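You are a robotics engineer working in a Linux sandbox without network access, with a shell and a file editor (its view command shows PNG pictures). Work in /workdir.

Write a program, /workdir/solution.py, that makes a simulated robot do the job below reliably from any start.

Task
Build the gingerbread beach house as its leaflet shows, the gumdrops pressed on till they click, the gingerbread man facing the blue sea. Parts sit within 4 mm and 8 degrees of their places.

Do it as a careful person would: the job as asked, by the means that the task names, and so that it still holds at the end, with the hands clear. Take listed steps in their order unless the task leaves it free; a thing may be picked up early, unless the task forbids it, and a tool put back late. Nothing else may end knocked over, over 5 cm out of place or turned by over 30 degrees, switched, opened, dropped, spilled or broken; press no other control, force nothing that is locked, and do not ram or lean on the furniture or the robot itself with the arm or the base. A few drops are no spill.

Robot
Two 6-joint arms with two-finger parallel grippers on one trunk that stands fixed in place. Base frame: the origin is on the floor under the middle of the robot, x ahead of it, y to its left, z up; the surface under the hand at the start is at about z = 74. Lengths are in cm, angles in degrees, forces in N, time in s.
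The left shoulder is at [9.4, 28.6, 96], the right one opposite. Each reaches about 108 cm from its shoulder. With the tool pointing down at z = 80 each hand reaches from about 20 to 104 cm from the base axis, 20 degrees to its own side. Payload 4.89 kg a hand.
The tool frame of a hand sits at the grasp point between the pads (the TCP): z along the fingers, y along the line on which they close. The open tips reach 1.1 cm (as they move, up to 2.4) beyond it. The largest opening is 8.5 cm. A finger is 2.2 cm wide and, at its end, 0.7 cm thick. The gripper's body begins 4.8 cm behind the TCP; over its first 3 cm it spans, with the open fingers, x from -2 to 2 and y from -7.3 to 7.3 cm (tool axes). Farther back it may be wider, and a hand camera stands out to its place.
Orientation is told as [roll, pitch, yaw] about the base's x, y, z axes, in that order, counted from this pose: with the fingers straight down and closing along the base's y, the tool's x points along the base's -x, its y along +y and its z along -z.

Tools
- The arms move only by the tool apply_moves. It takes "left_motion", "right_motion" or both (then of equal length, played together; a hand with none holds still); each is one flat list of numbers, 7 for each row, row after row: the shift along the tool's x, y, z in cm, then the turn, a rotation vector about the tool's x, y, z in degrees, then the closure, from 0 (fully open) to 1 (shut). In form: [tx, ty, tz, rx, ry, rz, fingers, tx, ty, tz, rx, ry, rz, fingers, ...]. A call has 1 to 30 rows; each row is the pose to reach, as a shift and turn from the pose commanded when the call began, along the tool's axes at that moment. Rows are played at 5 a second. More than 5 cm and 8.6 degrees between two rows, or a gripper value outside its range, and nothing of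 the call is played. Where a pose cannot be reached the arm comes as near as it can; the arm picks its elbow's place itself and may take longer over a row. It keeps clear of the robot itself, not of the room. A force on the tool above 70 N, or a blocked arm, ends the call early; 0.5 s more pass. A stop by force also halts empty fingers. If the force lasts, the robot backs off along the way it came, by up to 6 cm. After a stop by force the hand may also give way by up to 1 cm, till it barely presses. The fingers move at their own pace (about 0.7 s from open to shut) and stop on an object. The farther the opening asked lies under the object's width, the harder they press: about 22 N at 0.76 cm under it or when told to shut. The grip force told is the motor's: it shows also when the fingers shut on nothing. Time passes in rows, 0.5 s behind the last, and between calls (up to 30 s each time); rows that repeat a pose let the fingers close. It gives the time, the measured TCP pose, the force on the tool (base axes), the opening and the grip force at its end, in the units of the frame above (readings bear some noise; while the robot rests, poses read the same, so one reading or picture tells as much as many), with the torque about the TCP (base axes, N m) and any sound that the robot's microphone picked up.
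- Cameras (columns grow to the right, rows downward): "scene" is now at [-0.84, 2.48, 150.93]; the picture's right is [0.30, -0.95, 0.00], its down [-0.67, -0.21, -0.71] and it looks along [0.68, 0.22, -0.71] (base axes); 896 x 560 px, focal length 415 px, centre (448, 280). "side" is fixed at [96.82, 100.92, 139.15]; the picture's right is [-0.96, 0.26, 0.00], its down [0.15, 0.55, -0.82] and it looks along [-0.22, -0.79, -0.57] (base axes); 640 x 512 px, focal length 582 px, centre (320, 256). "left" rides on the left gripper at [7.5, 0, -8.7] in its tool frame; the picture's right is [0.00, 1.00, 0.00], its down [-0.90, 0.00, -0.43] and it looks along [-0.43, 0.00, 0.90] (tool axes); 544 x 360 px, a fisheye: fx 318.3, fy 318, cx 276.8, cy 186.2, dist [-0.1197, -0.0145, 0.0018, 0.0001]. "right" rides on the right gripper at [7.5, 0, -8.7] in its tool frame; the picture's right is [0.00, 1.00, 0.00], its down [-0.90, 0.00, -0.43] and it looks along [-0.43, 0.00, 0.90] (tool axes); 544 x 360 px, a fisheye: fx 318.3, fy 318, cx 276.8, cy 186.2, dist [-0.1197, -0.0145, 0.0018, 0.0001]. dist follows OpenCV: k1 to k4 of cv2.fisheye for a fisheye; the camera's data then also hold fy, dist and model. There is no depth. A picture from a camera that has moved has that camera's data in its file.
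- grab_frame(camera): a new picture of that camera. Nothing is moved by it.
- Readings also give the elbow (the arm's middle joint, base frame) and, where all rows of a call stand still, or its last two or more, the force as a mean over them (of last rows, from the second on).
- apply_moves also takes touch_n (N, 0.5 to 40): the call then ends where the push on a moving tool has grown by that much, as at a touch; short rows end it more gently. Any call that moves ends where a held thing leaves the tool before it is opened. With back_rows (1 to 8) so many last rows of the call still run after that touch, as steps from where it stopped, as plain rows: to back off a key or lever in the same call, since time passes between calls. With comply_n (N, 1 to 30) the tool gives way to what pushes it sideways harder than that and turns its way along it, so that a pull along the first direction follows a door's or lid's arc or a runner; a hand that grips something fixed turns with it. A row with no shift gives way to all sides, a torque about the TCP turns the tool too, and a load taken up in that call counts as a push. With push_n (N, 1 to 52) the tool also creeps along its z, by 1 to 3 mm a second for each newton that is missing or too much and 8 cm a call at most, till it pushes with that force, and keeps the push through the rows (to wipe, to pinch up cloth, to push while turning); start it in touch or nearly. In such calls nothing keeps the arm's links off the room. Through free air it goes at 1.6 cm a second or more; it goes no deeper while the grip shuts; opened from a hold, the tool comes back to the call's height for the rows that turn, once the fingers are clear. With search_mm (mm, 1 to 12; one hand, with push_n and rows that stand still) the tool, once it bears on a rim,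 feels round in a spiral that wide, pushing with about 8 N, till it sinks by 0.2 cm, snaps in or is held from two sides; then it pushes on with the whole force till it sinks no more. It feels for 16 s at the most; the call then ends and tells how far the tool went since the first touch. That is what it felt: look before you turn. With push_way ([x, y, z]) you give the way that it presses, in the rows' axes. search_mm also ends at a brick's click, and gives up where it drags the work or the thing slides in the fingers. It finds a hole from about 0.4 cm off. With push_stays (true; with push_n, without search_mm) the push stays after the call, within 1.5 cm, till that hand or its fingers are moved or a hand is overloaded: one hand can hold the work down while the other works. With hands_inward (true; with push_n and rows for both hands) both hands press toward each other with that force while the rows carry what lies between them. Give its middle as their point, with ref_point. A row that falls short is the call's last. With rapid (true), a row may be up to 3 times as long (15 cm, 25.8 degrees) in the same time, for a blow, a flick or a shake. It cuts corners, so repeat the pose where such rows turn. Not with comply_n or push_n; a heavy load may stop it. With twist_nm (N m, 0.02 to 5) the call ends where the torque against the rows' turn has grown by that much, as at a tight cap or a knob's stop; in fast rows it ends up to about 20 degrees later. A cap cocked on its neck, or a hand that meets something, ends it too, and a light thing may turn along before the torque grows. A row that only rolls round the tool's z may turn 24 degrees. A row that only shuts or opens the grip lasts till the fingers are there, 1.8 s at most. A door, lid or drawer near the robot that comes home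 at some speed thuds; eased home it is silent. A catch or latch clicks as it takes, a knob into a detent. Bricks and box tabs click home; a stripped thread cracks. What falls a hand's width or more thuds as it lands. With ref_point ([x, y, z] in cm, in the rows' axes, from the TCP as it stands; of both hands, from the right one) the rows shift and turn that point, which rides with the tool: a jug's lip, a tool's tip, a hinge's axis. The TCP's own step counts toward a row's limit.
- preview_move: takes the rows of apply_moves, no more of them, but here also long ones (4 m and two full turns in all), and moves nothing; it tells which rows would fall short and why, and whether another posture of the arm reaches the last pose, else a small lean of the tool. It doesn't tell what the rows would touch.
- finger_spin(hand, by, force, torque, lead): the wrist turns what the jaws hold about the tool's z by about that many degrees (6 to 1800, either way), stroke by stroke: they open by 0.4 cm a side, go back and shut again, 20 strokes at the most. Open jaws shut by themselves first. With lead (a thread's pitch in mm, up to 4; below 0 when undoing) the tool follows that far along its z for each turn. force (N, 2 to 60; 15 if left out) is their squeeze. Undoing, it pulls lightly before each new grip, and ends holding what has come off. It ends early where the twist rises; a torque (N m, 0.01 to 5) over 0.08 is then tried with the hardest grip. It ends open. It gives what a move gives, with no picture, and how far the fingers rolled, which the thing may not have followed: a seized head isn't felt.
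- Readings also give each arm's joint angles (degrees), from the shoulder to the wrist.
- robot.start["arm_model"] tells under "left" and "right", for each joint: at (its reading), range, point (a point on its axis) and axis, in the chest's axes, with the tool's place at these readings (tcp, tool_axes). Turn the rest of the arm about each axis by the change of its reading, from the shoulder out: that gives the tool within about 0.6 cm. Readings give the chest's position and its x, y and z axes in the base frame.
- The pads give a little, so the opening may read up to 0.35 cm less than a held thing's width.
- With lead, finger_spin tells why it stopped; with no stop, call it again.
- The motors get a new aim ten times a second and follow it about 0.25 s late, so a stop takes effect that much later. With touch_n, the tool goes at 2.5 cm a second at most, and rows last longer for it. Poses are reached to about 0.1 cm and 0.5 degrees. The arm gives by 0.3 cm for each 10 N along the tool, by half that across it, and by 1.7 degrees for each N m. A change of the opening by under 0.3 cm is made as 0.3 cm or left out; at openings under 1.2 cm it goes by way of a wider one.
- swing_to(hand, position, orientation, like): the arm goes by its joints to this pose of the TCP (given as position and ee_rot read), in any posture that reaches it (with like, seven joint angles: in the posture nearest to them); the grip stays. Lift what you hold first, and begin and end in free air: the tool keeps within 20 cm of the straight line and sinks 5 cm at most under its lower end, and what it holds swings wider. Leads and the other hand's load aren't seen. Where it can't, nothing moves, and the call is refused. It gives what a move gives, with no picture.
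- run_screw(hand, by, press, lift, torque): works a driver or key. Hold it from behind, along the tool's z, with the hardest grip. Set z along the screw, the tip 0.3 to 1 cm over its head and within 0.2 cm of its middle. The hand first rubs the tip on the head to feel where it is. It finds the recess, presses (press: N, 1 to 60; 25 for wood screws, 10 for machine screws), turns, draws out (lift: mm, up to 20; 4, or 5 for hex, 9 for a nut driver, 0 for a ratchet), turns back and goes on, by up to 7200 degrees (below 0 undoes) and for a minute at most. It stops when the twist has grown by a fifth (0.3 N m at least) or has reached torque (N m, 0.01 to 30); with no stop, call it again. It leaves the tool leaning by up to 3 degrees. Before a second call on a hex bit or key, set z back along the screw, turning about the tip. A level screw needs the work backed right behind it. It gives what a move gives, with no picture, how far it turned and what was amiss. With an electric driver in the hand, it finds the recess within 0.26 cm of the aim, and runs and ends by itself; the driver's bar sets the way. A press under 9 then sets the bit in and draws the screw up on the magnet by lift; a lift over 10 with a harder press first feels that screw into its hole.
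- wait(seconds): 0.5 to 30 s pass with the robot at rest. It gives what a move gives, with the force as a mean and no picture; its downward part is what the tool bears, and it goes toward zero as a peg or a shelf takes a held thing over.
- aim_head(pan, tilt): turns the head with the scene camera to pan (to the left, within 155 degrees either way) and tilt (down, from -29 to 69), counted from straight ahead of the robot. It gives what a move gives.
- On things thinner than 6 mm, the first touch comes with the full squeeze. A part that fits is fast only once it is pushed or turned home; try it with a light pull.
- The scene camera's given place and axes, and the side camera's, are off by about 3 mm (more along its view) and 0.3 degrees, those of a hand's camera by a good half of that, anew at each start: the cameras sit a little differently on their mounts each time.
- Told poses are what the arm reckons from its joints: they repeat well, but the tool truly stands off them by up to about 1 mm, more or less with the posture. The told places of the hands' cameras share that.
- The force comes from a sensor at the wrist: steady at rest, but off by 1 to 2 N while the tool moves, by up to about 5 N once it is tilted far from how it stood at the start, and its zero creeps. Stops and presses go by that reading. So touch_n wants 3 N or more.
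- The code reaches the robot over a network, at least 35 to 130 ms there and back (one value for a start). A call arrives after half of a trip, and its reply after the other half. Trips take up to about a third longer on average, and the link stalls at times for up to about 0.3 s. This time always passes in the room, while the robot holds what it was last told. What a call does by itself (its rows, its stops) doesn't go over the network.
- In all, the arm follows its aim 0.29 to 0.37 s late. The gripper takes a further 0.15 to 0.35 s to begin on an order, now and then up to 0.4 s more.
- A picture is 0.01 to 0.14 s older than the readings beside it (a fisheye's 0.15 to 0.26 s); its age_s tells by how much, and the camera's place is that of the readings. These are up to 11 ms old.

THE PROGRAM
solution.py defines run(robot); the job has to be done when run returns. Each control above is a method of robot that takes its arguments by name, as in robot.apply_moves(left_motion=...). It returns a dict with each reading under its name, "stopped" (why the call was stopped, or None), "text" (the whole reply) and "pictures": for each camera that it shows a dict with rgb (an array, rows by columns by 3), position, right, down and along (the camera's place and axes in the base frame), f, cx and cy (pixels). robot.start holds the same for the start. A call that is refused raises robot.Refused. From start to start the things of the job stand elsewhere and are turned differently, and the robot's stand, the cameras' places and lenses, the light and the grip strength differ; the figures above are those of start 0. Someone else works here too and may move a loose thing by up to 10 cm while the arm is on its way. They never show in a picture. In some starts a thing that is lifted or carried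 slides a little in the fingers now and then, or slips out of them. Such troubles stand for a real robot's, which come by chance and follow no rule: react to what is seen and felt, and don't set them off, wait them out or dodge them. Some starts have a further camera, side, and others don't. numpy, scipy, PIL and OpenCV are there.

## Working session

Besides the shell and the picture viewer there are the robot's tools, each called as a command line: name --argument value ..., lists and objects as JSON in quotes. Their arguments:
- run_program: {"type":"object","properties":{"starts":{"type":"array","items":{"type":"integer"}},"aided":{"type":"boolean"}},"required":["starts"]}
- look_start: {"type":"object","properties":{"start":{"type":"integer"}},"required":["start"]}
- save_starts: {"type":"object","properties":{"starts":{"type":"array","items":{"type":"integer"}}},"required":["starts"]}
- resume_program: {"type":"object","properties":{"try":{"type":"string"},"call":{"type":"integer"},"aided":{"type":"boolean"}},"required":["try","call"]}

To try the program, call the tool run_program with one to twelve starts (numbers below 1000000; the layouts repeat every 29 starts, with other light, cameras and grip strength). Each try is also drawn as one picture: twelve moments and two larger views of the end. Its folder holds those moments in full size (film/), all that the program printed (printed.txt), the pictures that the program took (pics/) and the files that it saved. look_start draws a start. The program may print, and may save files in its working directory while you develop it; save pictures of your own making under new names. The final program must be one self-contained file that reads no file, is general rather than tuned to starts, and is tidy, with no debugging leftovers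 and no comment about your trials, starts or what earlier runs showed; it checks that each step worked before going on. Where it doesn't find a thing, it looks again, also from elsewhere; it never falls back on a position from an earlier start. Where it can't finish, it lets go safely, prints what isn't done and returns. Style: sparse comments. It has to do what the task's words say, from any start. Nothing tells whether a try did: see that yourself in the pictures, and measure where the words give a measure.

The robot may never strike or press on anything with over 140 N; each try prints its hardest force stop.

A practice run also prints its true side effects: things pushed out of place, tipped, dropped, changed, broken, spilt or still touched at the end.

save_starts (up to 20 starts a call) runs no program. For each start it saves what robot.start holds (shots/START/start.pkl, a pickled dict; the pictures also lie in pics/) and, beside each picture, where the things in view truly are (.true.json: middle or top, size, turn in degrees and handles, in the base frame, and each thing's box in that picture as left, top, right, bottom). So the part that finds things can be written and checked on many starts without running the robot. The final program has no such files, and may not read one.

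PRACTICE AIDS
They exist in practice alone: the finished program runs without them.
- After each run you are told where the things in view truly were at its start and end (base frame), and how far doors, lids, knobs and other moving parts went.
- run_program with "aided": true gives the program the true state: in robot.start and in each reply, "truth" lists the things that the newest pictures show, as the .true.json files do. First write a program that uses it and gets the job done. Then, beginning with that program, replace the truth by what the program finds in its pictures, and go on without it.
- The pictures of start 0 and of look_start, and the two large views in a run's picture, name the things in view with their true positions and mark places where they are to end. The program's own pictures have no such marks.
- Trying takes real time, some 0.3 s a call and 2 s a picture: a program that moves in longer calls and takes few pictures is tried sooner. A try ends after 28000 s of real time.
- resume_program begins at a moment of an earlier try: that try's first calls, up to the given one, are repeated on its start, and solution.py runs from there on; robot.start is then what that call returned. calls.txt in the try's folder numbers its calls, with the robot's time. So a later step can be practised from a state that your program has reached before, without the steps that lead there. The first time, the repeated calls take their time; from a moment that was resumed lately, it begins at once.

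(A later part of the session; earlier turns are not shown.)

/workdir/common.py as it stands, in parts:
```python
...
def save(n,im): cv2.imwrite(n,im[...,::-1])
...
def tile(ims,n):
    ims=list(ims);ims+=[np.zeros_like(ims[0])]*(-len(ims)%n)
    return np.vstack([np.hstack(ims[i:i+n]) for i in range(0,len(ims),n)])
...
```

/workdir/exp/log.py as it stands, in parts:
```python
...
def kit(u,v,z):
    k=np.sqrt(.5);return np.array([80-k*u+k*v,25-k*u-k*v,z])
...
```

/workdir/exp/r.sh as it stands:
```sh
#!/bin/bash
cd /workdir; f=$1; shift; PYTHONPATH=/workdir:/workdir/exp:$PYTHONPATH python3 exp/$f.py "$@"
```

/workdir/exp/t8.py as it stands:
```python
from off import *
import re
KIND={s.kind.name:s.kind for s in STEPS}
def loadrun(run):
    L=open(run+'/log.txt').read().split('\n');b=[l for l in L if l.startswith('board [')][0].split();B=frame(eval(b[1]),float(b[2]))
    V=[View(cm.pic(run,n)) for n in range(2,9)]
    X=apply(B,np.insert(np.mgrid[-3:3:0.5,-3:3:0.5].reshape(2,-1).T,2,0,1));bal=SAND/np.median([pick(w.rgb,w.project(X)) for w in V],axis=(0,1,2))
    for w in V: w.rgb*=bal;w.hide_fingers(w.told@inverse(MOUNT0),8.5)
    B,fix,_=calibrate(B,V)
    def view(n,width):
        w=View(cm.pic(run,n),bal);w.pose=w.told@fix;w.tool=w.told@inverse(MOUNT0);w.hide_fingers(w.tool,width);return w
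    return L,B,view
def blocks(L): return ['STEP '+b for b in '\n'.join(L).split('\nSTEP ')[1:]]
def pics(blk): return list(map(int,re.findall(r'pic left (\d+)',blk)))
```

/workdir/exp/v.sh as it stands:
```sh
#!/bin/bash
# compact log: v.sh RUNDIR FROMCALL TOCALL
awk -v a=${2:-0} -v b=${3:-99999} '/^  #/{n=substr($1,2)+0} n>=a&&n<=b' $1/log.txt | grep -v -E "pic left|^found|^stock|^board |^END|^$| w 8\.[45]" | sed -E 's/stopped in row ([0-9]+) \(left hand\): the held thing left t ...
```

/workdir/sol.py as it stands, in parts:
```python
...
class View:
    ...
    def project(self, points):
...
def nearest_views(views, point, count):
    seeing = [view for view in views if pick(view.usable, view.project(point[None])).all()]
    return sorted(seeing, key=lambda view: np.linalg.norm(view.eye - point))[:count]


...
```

View /workdir/o.png

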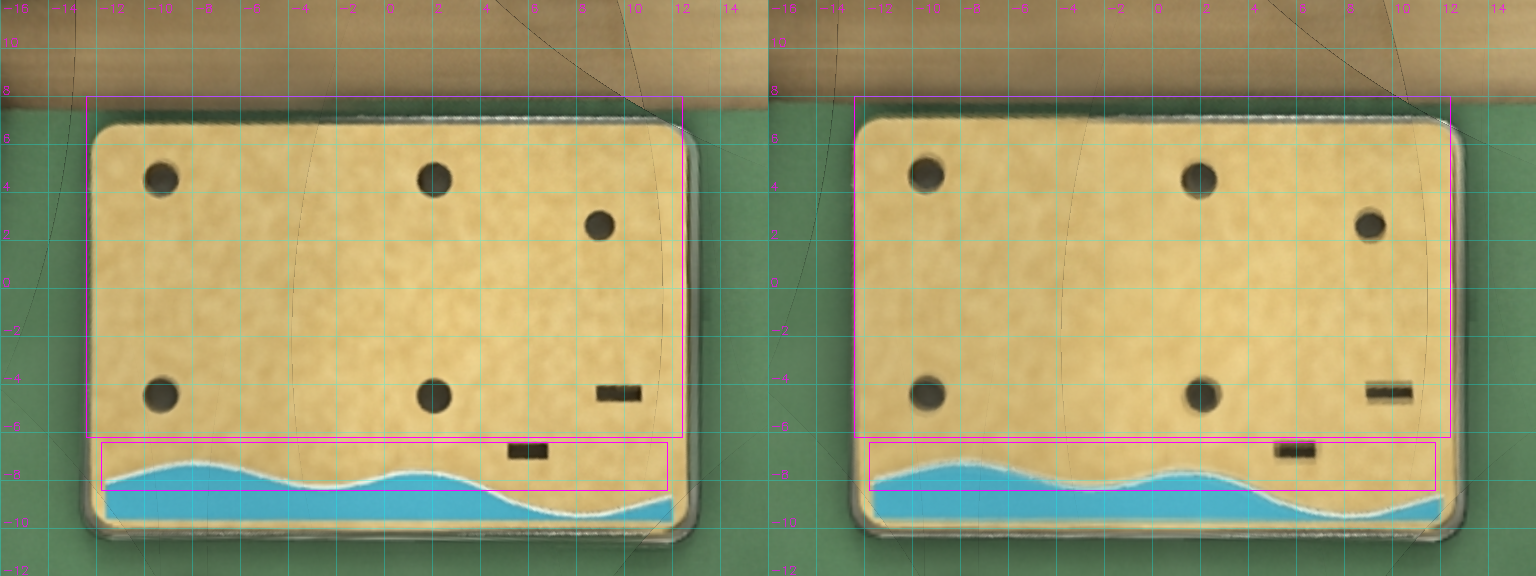

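```bash
cd /workdir && export OMP_NUM_THREADS=1; for s in 214 216 221; do grep -E "^SEARCH|^SCAN|^searched" runs/026_start$s/log.txt | tr '\n' ' ' | cut -c1-1100; echo; done; cat > exp/t49.py <<'E'
# crops: t49 "[(run,(u,v,z),half,[pics])]"
from t8 import *
ims=[]
for run,X,half,P in eval(sys.argv[1]):
    run=glob.glob(f'runs/{run}')[0];X=kit(*X);L,B,view=loadrun(run)
    V=[(n,view(n,8.5)) for n in P];N=nearest_views([v for _,v in V],X,4)
    for n,v in V:
        if v in N:
            im=np.clip(v.rgb,0,255).astype(np.uint8);c=v.project(X)
            im=cv2.resize(cv2.getRectSubPix(im,(2*half,2*half),tuple(c.tolist())),(330,330),interpolation=cv2.INTER_CUBIC);cv2.putText(im,f'{run[-3:]}:{n}',(4,16),0,.6,(255,255,0),2);ims.append(im)
save('o.png',tile(ims,4))
E
```

```text
SCAN 31 SEARCH stilt 51 searched None 73 6 SCAN 88 SEARCH red gumdrop 108 searched None 94 6 SCAN 126 SEARCH gable 146 searched None 50 6 SCAN 164 SEARCH wall 184 searched None 45 6 SCAN 223 SEARCH palm top 243 searched None 117 6 SCAN 263 SEARCH surfboard 283 searched None 84 6 SCAN 289 SCAN 311 SEARCH surfboard 331 searched None 91 12 SCAN 343 SCAN 365 SEARCH surfboard 385 searched None 45 6 SCAN 391 SCAN 413 SEARCH surfboard 433 searched None 45 6 SCAN 439 SCAN 461 SEARCH surfboard 481 searched None 43 6 SCAN 487 SCAN 509 SEARCH surfboard 529 searched None 71 6 SCAN 535 SCAN 558 SCAN 578 SCAN 601 SEARCH surfboard 621 searched None 40 6 SCAN 627 

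SCAN 36 SEARCH stilt 56 searched None 80 6 SCAN 74 SEARCH stilt 94 searched None 60 6 SCAN 122 SEARCH red gumdrop 142 searched None 68 6 SCAN 148 SCAN 171 SCAN 206 SEARCH wall 226 searched None 293 30 SCAN 258 SEARCH wall 278 searched None 58 6 SEARCH wall 284 searched None 70 6 SCAN 290 SCAN 310 SCAN 333 SEARCH roof 353 searched None 70 6 SCAN 377 SEARCH palm trunk 397 searched None 66 6 

SCAN 46 SEARCH stilt 66 searched None 91 6 SCAN 88 SCAN 111 SCAN 131 SCAN 154 SCAN 180 SEARCH red gumdrop 200 searched None 42 6 SEARCH red gumdrop 206 searched None 96 24 SCAN 238 SEARCH gable 258 searched None 217 30 SEARCH gable 288 searched None 331 36 SCAN 327 SEARCH palm trunk 347 searched None 108 6 SCAN 353 SCAN 376 SCAN 403 SEARCH palm trunk 423 searched None 180 18 SCAN 441 SCAN 461 SCAN 484 SCAN 508 SEARCH palm trunk 528 searched None 95 6 SCAN 538 SEARCH palm trunk 558 searched None 90 6 SCAN 564 SCAN 587 SCAN 611 SEARCH palm trunk 631 searched None 73 6 SCAN 637 SCAN 660 SCAN 684 SEARCH palm trunk 704 searched None 91 6 
```

```bash
cd /workdir && export OMP_NUM_THREADS=1; exp/r.sh t49 "[('026*214',(21.7,-7.1,76),70,range(386,392)),('026*216',(-28.2,-10,77),90,range(279,291)),('026*221',(6,9.7,77),110,range(239,259)),('026*221',(26,8.6,76.2),120,range(559,565))]"
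```

```text
(no output)
```

View /workdir/o.png

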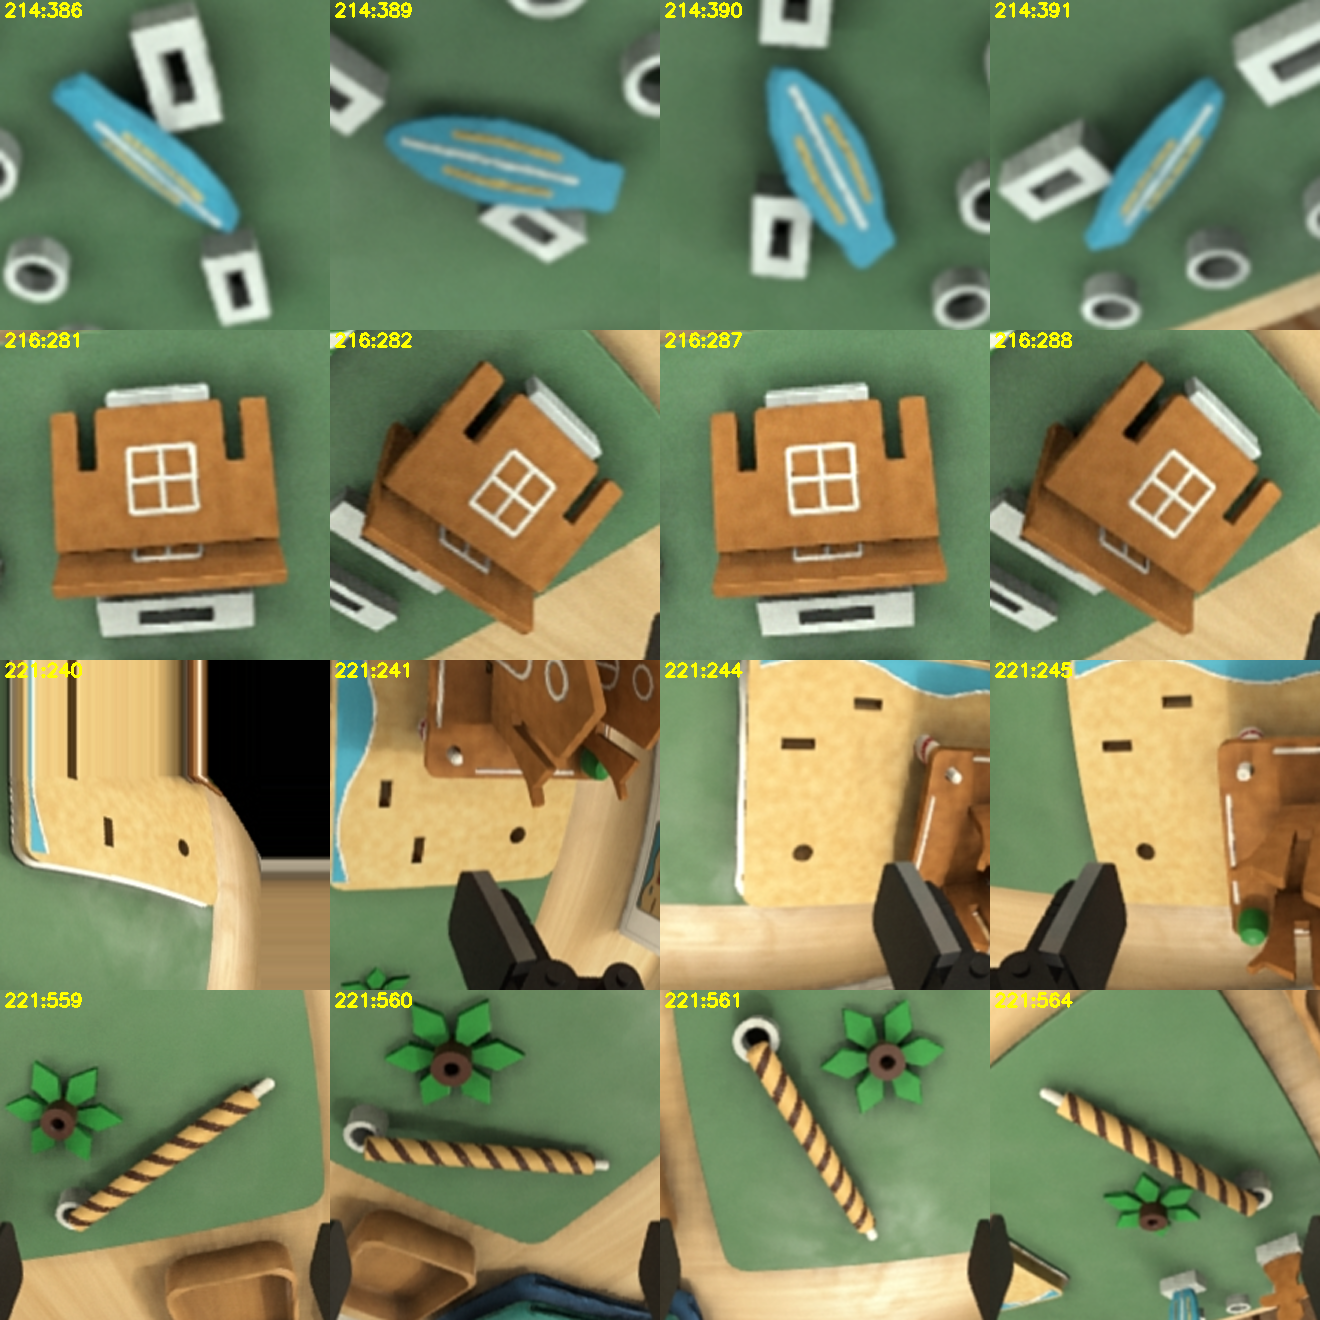

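```bash
cd /workdir && exp/v.sh runs/026_start221 | sed -n '/DROPPED palm trunk/,$p' | grep -v -E "^sightings|^blobs|^SCAN|^SEARCH|^searched|^at grasp|^relook|^board again" | awk '/^short/{n++; if(n>3) next} /^STEP/{n=0} / t4 /{if(n>3) next} /^ #.* w (3\.[45]|2\.[34])/{next} {print}' | cut -c1-150 | head -70
```

```text
DROPPED palm trunk 2 11 [6.92,11.94,92.59]
 #812 0 s1.5 [6.91,11.96,92.58] F [0.4,1.0,0.1] w 1.65 0.1 held [1.01,-11.61,17.13] y100 t90
 #813 pic scene 327
 truth palm trunk [17.61,16.76,75.5] 85.0 90
SETBACK the palm trunk left the fingers
 #814 3 [6.91,11.96,92.58] F [0.5,1.0,0.1] w 2.84 0.1 held [1.01,-11.61,17.13] y100 t90
 #815 4 [6.92,11.96,96.56] F [0.6,0.6,-0.3] w 2.84 0.1 held [0.99,-11.59,21.11] y100 t90
refound palm trunk 0.76 [17.57,16.74,75.54] 85.77 90.41
 truth palm trunk [17.61,16.76,75.5] 85.0 90
STEP rearrange palm trunk [17.57,16.74,75.54] [10.07,-13.8,75.51] [-5.26,0.41,0.0] [-5.26,0.0,0.01] 0.0 1.2 168
 #916 3 [17.94,16.19,77.48] F [1.2,0.8,1.3] w 1.13 10.4 held [-0.66,-0.01,1.97] y90 t90
 #917 4 [17.99,16.25,81.42] F [0.3,1.6,0.7] w 1.13 10.5 held [-0.66,-0.03,2.01] y90 t90
 #918 10 [6.26,-9.2,82.29] F [1.3,1.2,0.5] w 1.13 10.2 held [-0.64,-0.03,1.99] y90 t90
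 #920 8 t6 [6.27,-9.24,78.69] F [0.9,1.1,1.2] w 1.13 10.4 held [-0.68,-0.03,1.89] y90 t90
 #921 5 t4 [6.21,-9.16,77.83] F [0.9,0.9,0.8] w 1.13 10.4 held [-0.68,-0.02,1.93] y90 t90
short (0, 0) 0.33 [0.05,0.0]
 #922 5 t4 [6.28,-9.22,77.45] F [0.6,1.1,1.9] w 1.13 10.1 TOUCH5 held [-0.68,-0.03,1.94] y90 t90
short (0, 0) -0.05 [-0.04,-0.01]
STEP palm trunk 7.32 [10.07,-13.8,75.51] [-5.26,32.0,0.0] [-6.63,-57.93,-0.14] 0.0
 #971 3 [3.73,-6.31,77.68] F [0.6,1.3,1.1] w 1.13 10.8 
 #972 4 [2.64,-4.91,81.14] F [0.9,0.5,0.8] w 1.13 10.8 held [1.62,-0.06,3.61] y90 t90
 #973 17 [10.19,7.81,89.52] F [2.1,-0.6,1.1] w 1.13 10.8 held [1.6,0.0,3.49] y101 t1
 #975 8 t6 [8.53,9.91,88.13] F [2.0,-1.4,3.9] w 1.13 10.8 TOUCH8 held [1.68,-0.09,3.44] y101 t4
 #976 14 t4 [8.41,10.13,88.18] F [2.3,-1.4,1.2] w 1.13 11.2 TOUCH9 held [1.66,-0.06,3.32] y102 t4
short (0, 0) 2.91 [-0.09,-0.02]
 #977 10 p6c1.5 [8.46,10.09,88.11] F [1.8,-1.1,5.1] w 1.13 11.1 held [1.67,-0.04,3.38] y102 t5
short pushed 2.84 [-0.15,-0.03]
 #978 30 t4 [7.88,9.92,88.41] F [1.8,-0.8,1.6] w 1.13 10.7 TOUCH15 held [1.7,-0.08,3.31] y102 t5
short (0, 0.5) 3.14 [0.14,0.5]
 #979 24 t4 [8.37,10.13,88.14] F [1.8,-0.5,1.5] w 1.13 10.8 TOUCH11 held [1.66,-0.08,3.26] y102 t6
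 #980 10 p6c1.5 [8.41,10.11,88.06] F [1.8,-0.3,5.0] w 1.13 11.0 held [1.67,-0.05,3.3] y101 t6
placed 0.15 [-0.01,-0.07,0.15] [0.72,-1.38,-0.02] 0.11
placed 0.16 [-0.1,0.24,0.16] [2.22,-1.3,0.0] 0.11
refound palm trunk 0.46 [0.83,16.78,76.93] 67.96 73.37
 truth palm trunk [-0.28,18.95,76.2] -91.0 107
SETBACK the palm trunk does not sit in its place
STEP rearrange palm trunk [0.83,16.78,76.93] [2.86,-2.62,75.51] [-10.0,-14.0,0.0] [-8.85,-30.4,-3.0] 7.88 1.27 1580
 #1161 3 [-1.87,22.04,77.78] F [1.0,1.2,1.7] w 1.13 6.5 
 #1162 4 [-1.42,21.32,81.62] F [1.2,0.1,0.6] w 1.13 5.8 held [3.82,0.36,0.8] y-82 t104
 #1163 16 [4.37,-5.43,82.1] F [1.2,-0.4,0.6] w 1.13 6.4 held [3.83,0.34,0.86] y-101 t88
 #1165 7 t6 [3.52,-3.93,79.16] F [1.4,0.3,0.9] w 1.13 6.5 held [3.91,0.3,0.89] y-101 t87
 #1166 5 t4 [3.42,-3.87,79.03] F [1.6,0.1,1.5] w 1.13 5.8 TOUCH4 held [3.99,0.28,1.07] y-103 t84
short (0, 0) 1.11 [0.06,0.01]
STEP palm trunk 5.66 [2.86,-2.62,75.51] [-19.08,-32.0,0.0] [-109.97,57.91,-0.1] 0.0
 #1215 3 [7.18,-11.52,77.67] F [2.0,0.3,1.3] w 1.16 10.5 
 #1216 4 [8.05,-13.22,81.06] F [1.3,0.1,0.7] w 1.16 10.5 held [-4.03,0.01,4.22] y-103 t84
 #1217 23 [11.55,14.12,89.63] F [0.6,-0.6,1.2] w 1.16 10.4 held [-4.01,0.11,4.21] y-22 t174
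 #1219 8 t6 [10.06,13.41,88.49] F [0.7,-0.1,0.8] w 1.13 10.3 TOUCH7 held [-4.13,0.06,3.57] y-20 t167
 #1220 16 t4 [9.02,12.86,88.99] F [0.1,0.0,1.8] w 1.13 9.3 TOUCH8 held [-4.19,-0.03,3.46] y-21 t166
short (0, 0) 3.76 [-0.01,-0.05]
SETBACK the palm trunk did not go into its place
 #1221 5 t8 [9.03,12.86,90.95] F [0.5,-0.7,0.9] w 1.13 9.9 held [-4.15,-0.03,3.45] y-21 t166
 #1222 24 [23.89,4.02,89.0] F [0.9,0.4,1.6] w 1.13 10.1 held [-4.16,-0.02,3.55] y-21 t167
 #1224 8 t6 [26.72,3.08,87.13] F [1.1,0.7,0.6] w 1.13 10.1 held [-4.19,-0.01,3.53] y-21 t166
 #1225 5 t4 [26.74,3.1,86.84] F [1.1,0.1,2.8] w 1.13 9.6 TOUCH4 held [-4.1,0.0,3.54] y-20 t167
short (0, 0) 2.06 [0.02,-0.08]
 #1226 10 p6c1.5 [26.74,3.03,86.83] F [0.4,-0.3,5.2] w 1.13 9.8 held [-4.19,-0.06,3.56] y-20 t166
short pushed 2.05 [-0.03,-0.03]
 #1227 27 t4 [26.52,2.61,86.77] F [1.1,0.0,1.9] w 1.13 10.1 TOUCH17 held [-4.19,-0.02,3.42] y-21 t166
 #1229 10 p6c1.5 [26.75,3.05,86.57] F [0.3,-0.1,4.9] w 1.13 10.2 held [-4.07,-0.04,3.27] y-21 t165
refound palm trunk 0.76 [31.91,1.4,76.32] -27.1 74.93
 truth palm trunk [31.96,1.41,76.3] -75.0 75
STEP palm trunk 4.08 [38.01,-0.77,74.58] [25.46,34.93,0.0] [-11.29,-39.94,-0.11] 0.0
 #1295 3 [28.74,2.57,79.3] F [0.6,0.8,1.4] w 1.13 8.4 
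 #1296 4 [26.93,3.22,82.66] F [0.3,0.9,0.9] w 1.13 7.6 held [1.07,-0.07,4.43] y-100 t75
 #1297 16 [9.38,8.37,91.15] F [1.4,-0.1,1.4] w 1.13 7.8 held [1.11,0.01,4.35] y-125 t1
 #1299 8 t6 [8.17,10.29,88.45] F [1.6,0.0,0.6] w 1.13 8.2 held [1.1,-0.08,4.36] y-124 t1
 #1300 5 t4 [8.18,10.27,87.84] F [1.7,0.0,2.0] w 1.13 7.9 TOUCH5 held [1.09,-0.07,4.36] y-124 t1
short (0, 0) 1.79 [-0.02,0.0]
 #1301 10 p6c1.5 [8.25,10.27,87.81] F [1.6,0.0,5.3] w 1.13 8.3 held [1.05,-0.05,4.36] y-124 t1
```

```bash
cd /workdir && exp/v.sh runs/026_start214 | sed -n '/refound surfboard 0.85/,$p' | grep -v -E "^sightings|^blobs|^SCAN|^SEARCH|^searched|^at grasp|^relook|^board again|truth" | awk '/^ #.* w (3\.[45]|2\.[34])/{next} {print}' | cut -c1-150 | head -42
```

```text
refound surfboard 0.85 [21.7,-7.11,75.92] 171.47 88.2
 #924 30 [21.5,7.53,91.46] F [-0.1,0.8,0.2] w 8.32 0.1 held [7.19,-13.08,15.25] y99 t88
 #925 6 [20.89,8.88,92.16] F [-0.3,0.7,0.4] w 8.32 0.2 held [-0.89,-16.04,16.17] y126 t88
 #927 7 [17.42,-9.58,92.19] F [-0.4,0.9,0.4] w 8.32 0.1 held [-4.2,2.52,16.29] y126 t88
 #929 7 [-0.04,-2.83,92.29] F [0.4,0.8,0.6] w 8.32 0.1 held [-21.79,-4.13,16.28] y126 t88
 #931 9 [-24.61,-7.95,92.1] F [0.2,0.7,0.4] w 8.32 0.0 held [-46.22,0.8,16.28] y126 t88
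 #933 15 [25.96,3.9,92.29] F [-0.4,0.3,0.5] w 8.32 0.1 held [10.97,4.29,16.4] y36 t88
 #935 6 [11.75,3.97,92.22] F [0.2,0.6,0.5] w 8.32 0.0 held [11.04,-9.92,16.3] y36 t88
 #937 6 [-2.02,3.97,92.23] F [0.2,0.5,0.5] w 8.32 0.1 held [10.97,-23.69,16.32] y37 t88
 #939 6 [-16.06,3.81,92.29] F [0.1,0.7,0.5] w 8.32 0.1 held [10.91,-37.75,16.24] y36 t88
 #941 6 [-30.09,-1.21,89.95] F [0.4,0.7,1.0] w 8.32 0.1 held [10.16,-51.7,11.44] y36 t88
 #943 5 [-30.12,-12.94,92.25] F [-0.7,0.8,0.3] w 8.32 0.0 held [-6.08,-51.79,16.19] y36 t88
 #945 6 [-16.07,-12.85,92.26] F [-0.3,0.2,0.5] w 8.32 0.0 held [-5.97,-37.62,16.49] y36 t88
 #947 6 [-2.16,-12.83,92.22] F [-0.2,0.4,0.2] w 8.32 0.1 held [-5.79,-23.82,16.28] y36 t88
 #949 6 [11.95,-12.83,92.18] F [-0.2,0.5,0.2] w 8.32 0.1 held [-5.65,-9.8,16.25] y36 t88
 #951 6 [25.92,-12.95,92.24] F [-0.2,0.4,0.6] w 8.32 0.1 held [-5.86,4.3,16.34] y36 t88
 #953 15 [32.22,-7.85,92.17] F [0.3,0.6,0.7] w 8.32 0.1 held [-10.5,-0.65,16.33] y-54 t88
 #955 7 [23.72,8.85,92.13] F [0.4,0.5,0.4] w 8.32 0.2 held [-2.19,15.95,16.19] y-54 t88
 #957 9 [6.48,-9.68,92.43] F [-0.1,1.1,0.3] w 8.32 0.1 held [15.27,-2.51,16.44] y-55 t88
 #959 9 [-18.12,-11.0,92.09] F [0.1,0.7,0.4] w 8.32 0.0 held [39.69,-4.36,16.24] y-53 t88
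 #961 5 [-21.7,-1.12,92.32] F [0.2,0.6,0.8] w 8.32 0.0 held [43.22,6.01,16.7] y-54 t88
 #963 5 [-15.42,7.23,91.26] F [0.0,0.9,0.5] w 8.32 0.2 held [39.01,14.34,9.32] y-54 t88
STEP rearrange surfboard [21.7,-7.11,75.92] [4.41,-9.02,75.17] [-10.0,-26.0,0.0] [-10.19,11.43,1.4] 2.05 7.51 340
 #965 17 [15.87,-13.02,82.67] F [-0.1,1.1,1.3] w 8.32 0.1 held [1.52,-8.16,6.75] y1 t88
 #967 5 [22.6,-8.4,80.85] F [0.0,1.0,1.1] w 8.32 0.0 held [0.7,0.05,5.17] y1 t88
 #969 3 [21.95,-7.48,78.84] F [-0.3,1.2,1.8] w 8.32 0.0 held [0.81,0.0,2.87] y1 t88
 #970 4 t5 [21.74,-7.17,77.76] F [0.2,1.0,1.2] w 8.32 0.0 held [0.68,0.01,1.74] y1 t88
 #971 3 [21.69,-7.11,77.7] F [-0.2,1.1,1.6] w 6.91 0.1 held [0.72,0.31,1.54] y-6 t85
SETBACK the fingers missed the surfboard
 #972 3 [21.69,-7.11,77.7] F [-0.2,1.2,1.4] w 8.14 0.0 held [0.75,0.21,1.64] y-8 t92
 #973 5 [22.65,-8.56,81.31] F [0.3,1.1,1.3] w 8.14 0.0 held [0.71,0.16,5.65] y-8 t92
refound surfboard 0.42 [21.56,-7.28,75.93] -17.72 91.44
STEP rearrange surfboard [21.56,-7.28,75.93] [5.55,-12.35,75.61] [-20.0,14.0,0.0] [39.22,32.19,-1.95] 3.25 7.41 310
 #1068 16 [13.43,-9.04,83.36] F [0.2,0.0,0.4] w 8.14 0.2 held [-0.12,-8.07,7.68] y2 t92
 #1070 5 [20.69,-5.66,81.3] F [0.3,0.0,-0.4] w 8.14 0.0 held [0.37,-0.09,5.66] y2 t92
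 #1072 3 [21.02,-6.19,79.3] F [0.4,0.0,0.3] w 8.14 0.1 held [0.32,-0.01,3.57] y2 t92
 #1073 5 t5 [21.11,-6.57,77.66] F [0.5,0.4,0.1] w 8.14 0.1 held [0.31,-0.1,1.89] y2 t92
 #1074 3 [21.09,-6.55,77.68] F [0.6,0.5,1.8] w 7.13 3.6 held [0.38,-0.24,1.92] y1 t93
 #1075 4 [21.04,-6.28,79.65] F [0.8,0.2,-0.5] w 6.91 0.1 LEFT(3) 
SETBACK the surfboard left the fingers
 #1076 3 [21.04,-6.28,79.66] F [0.4,0.1,-0.6] w 8.14 0.0 held [0.18,-0.18,3.91] y1 t95
 #1077 4 [20.69,-5.4,83.59] F [0.1,0.0,-0.5] w 8.14 0.1 held [0.18,-0.17,7.95] y1 t95
```

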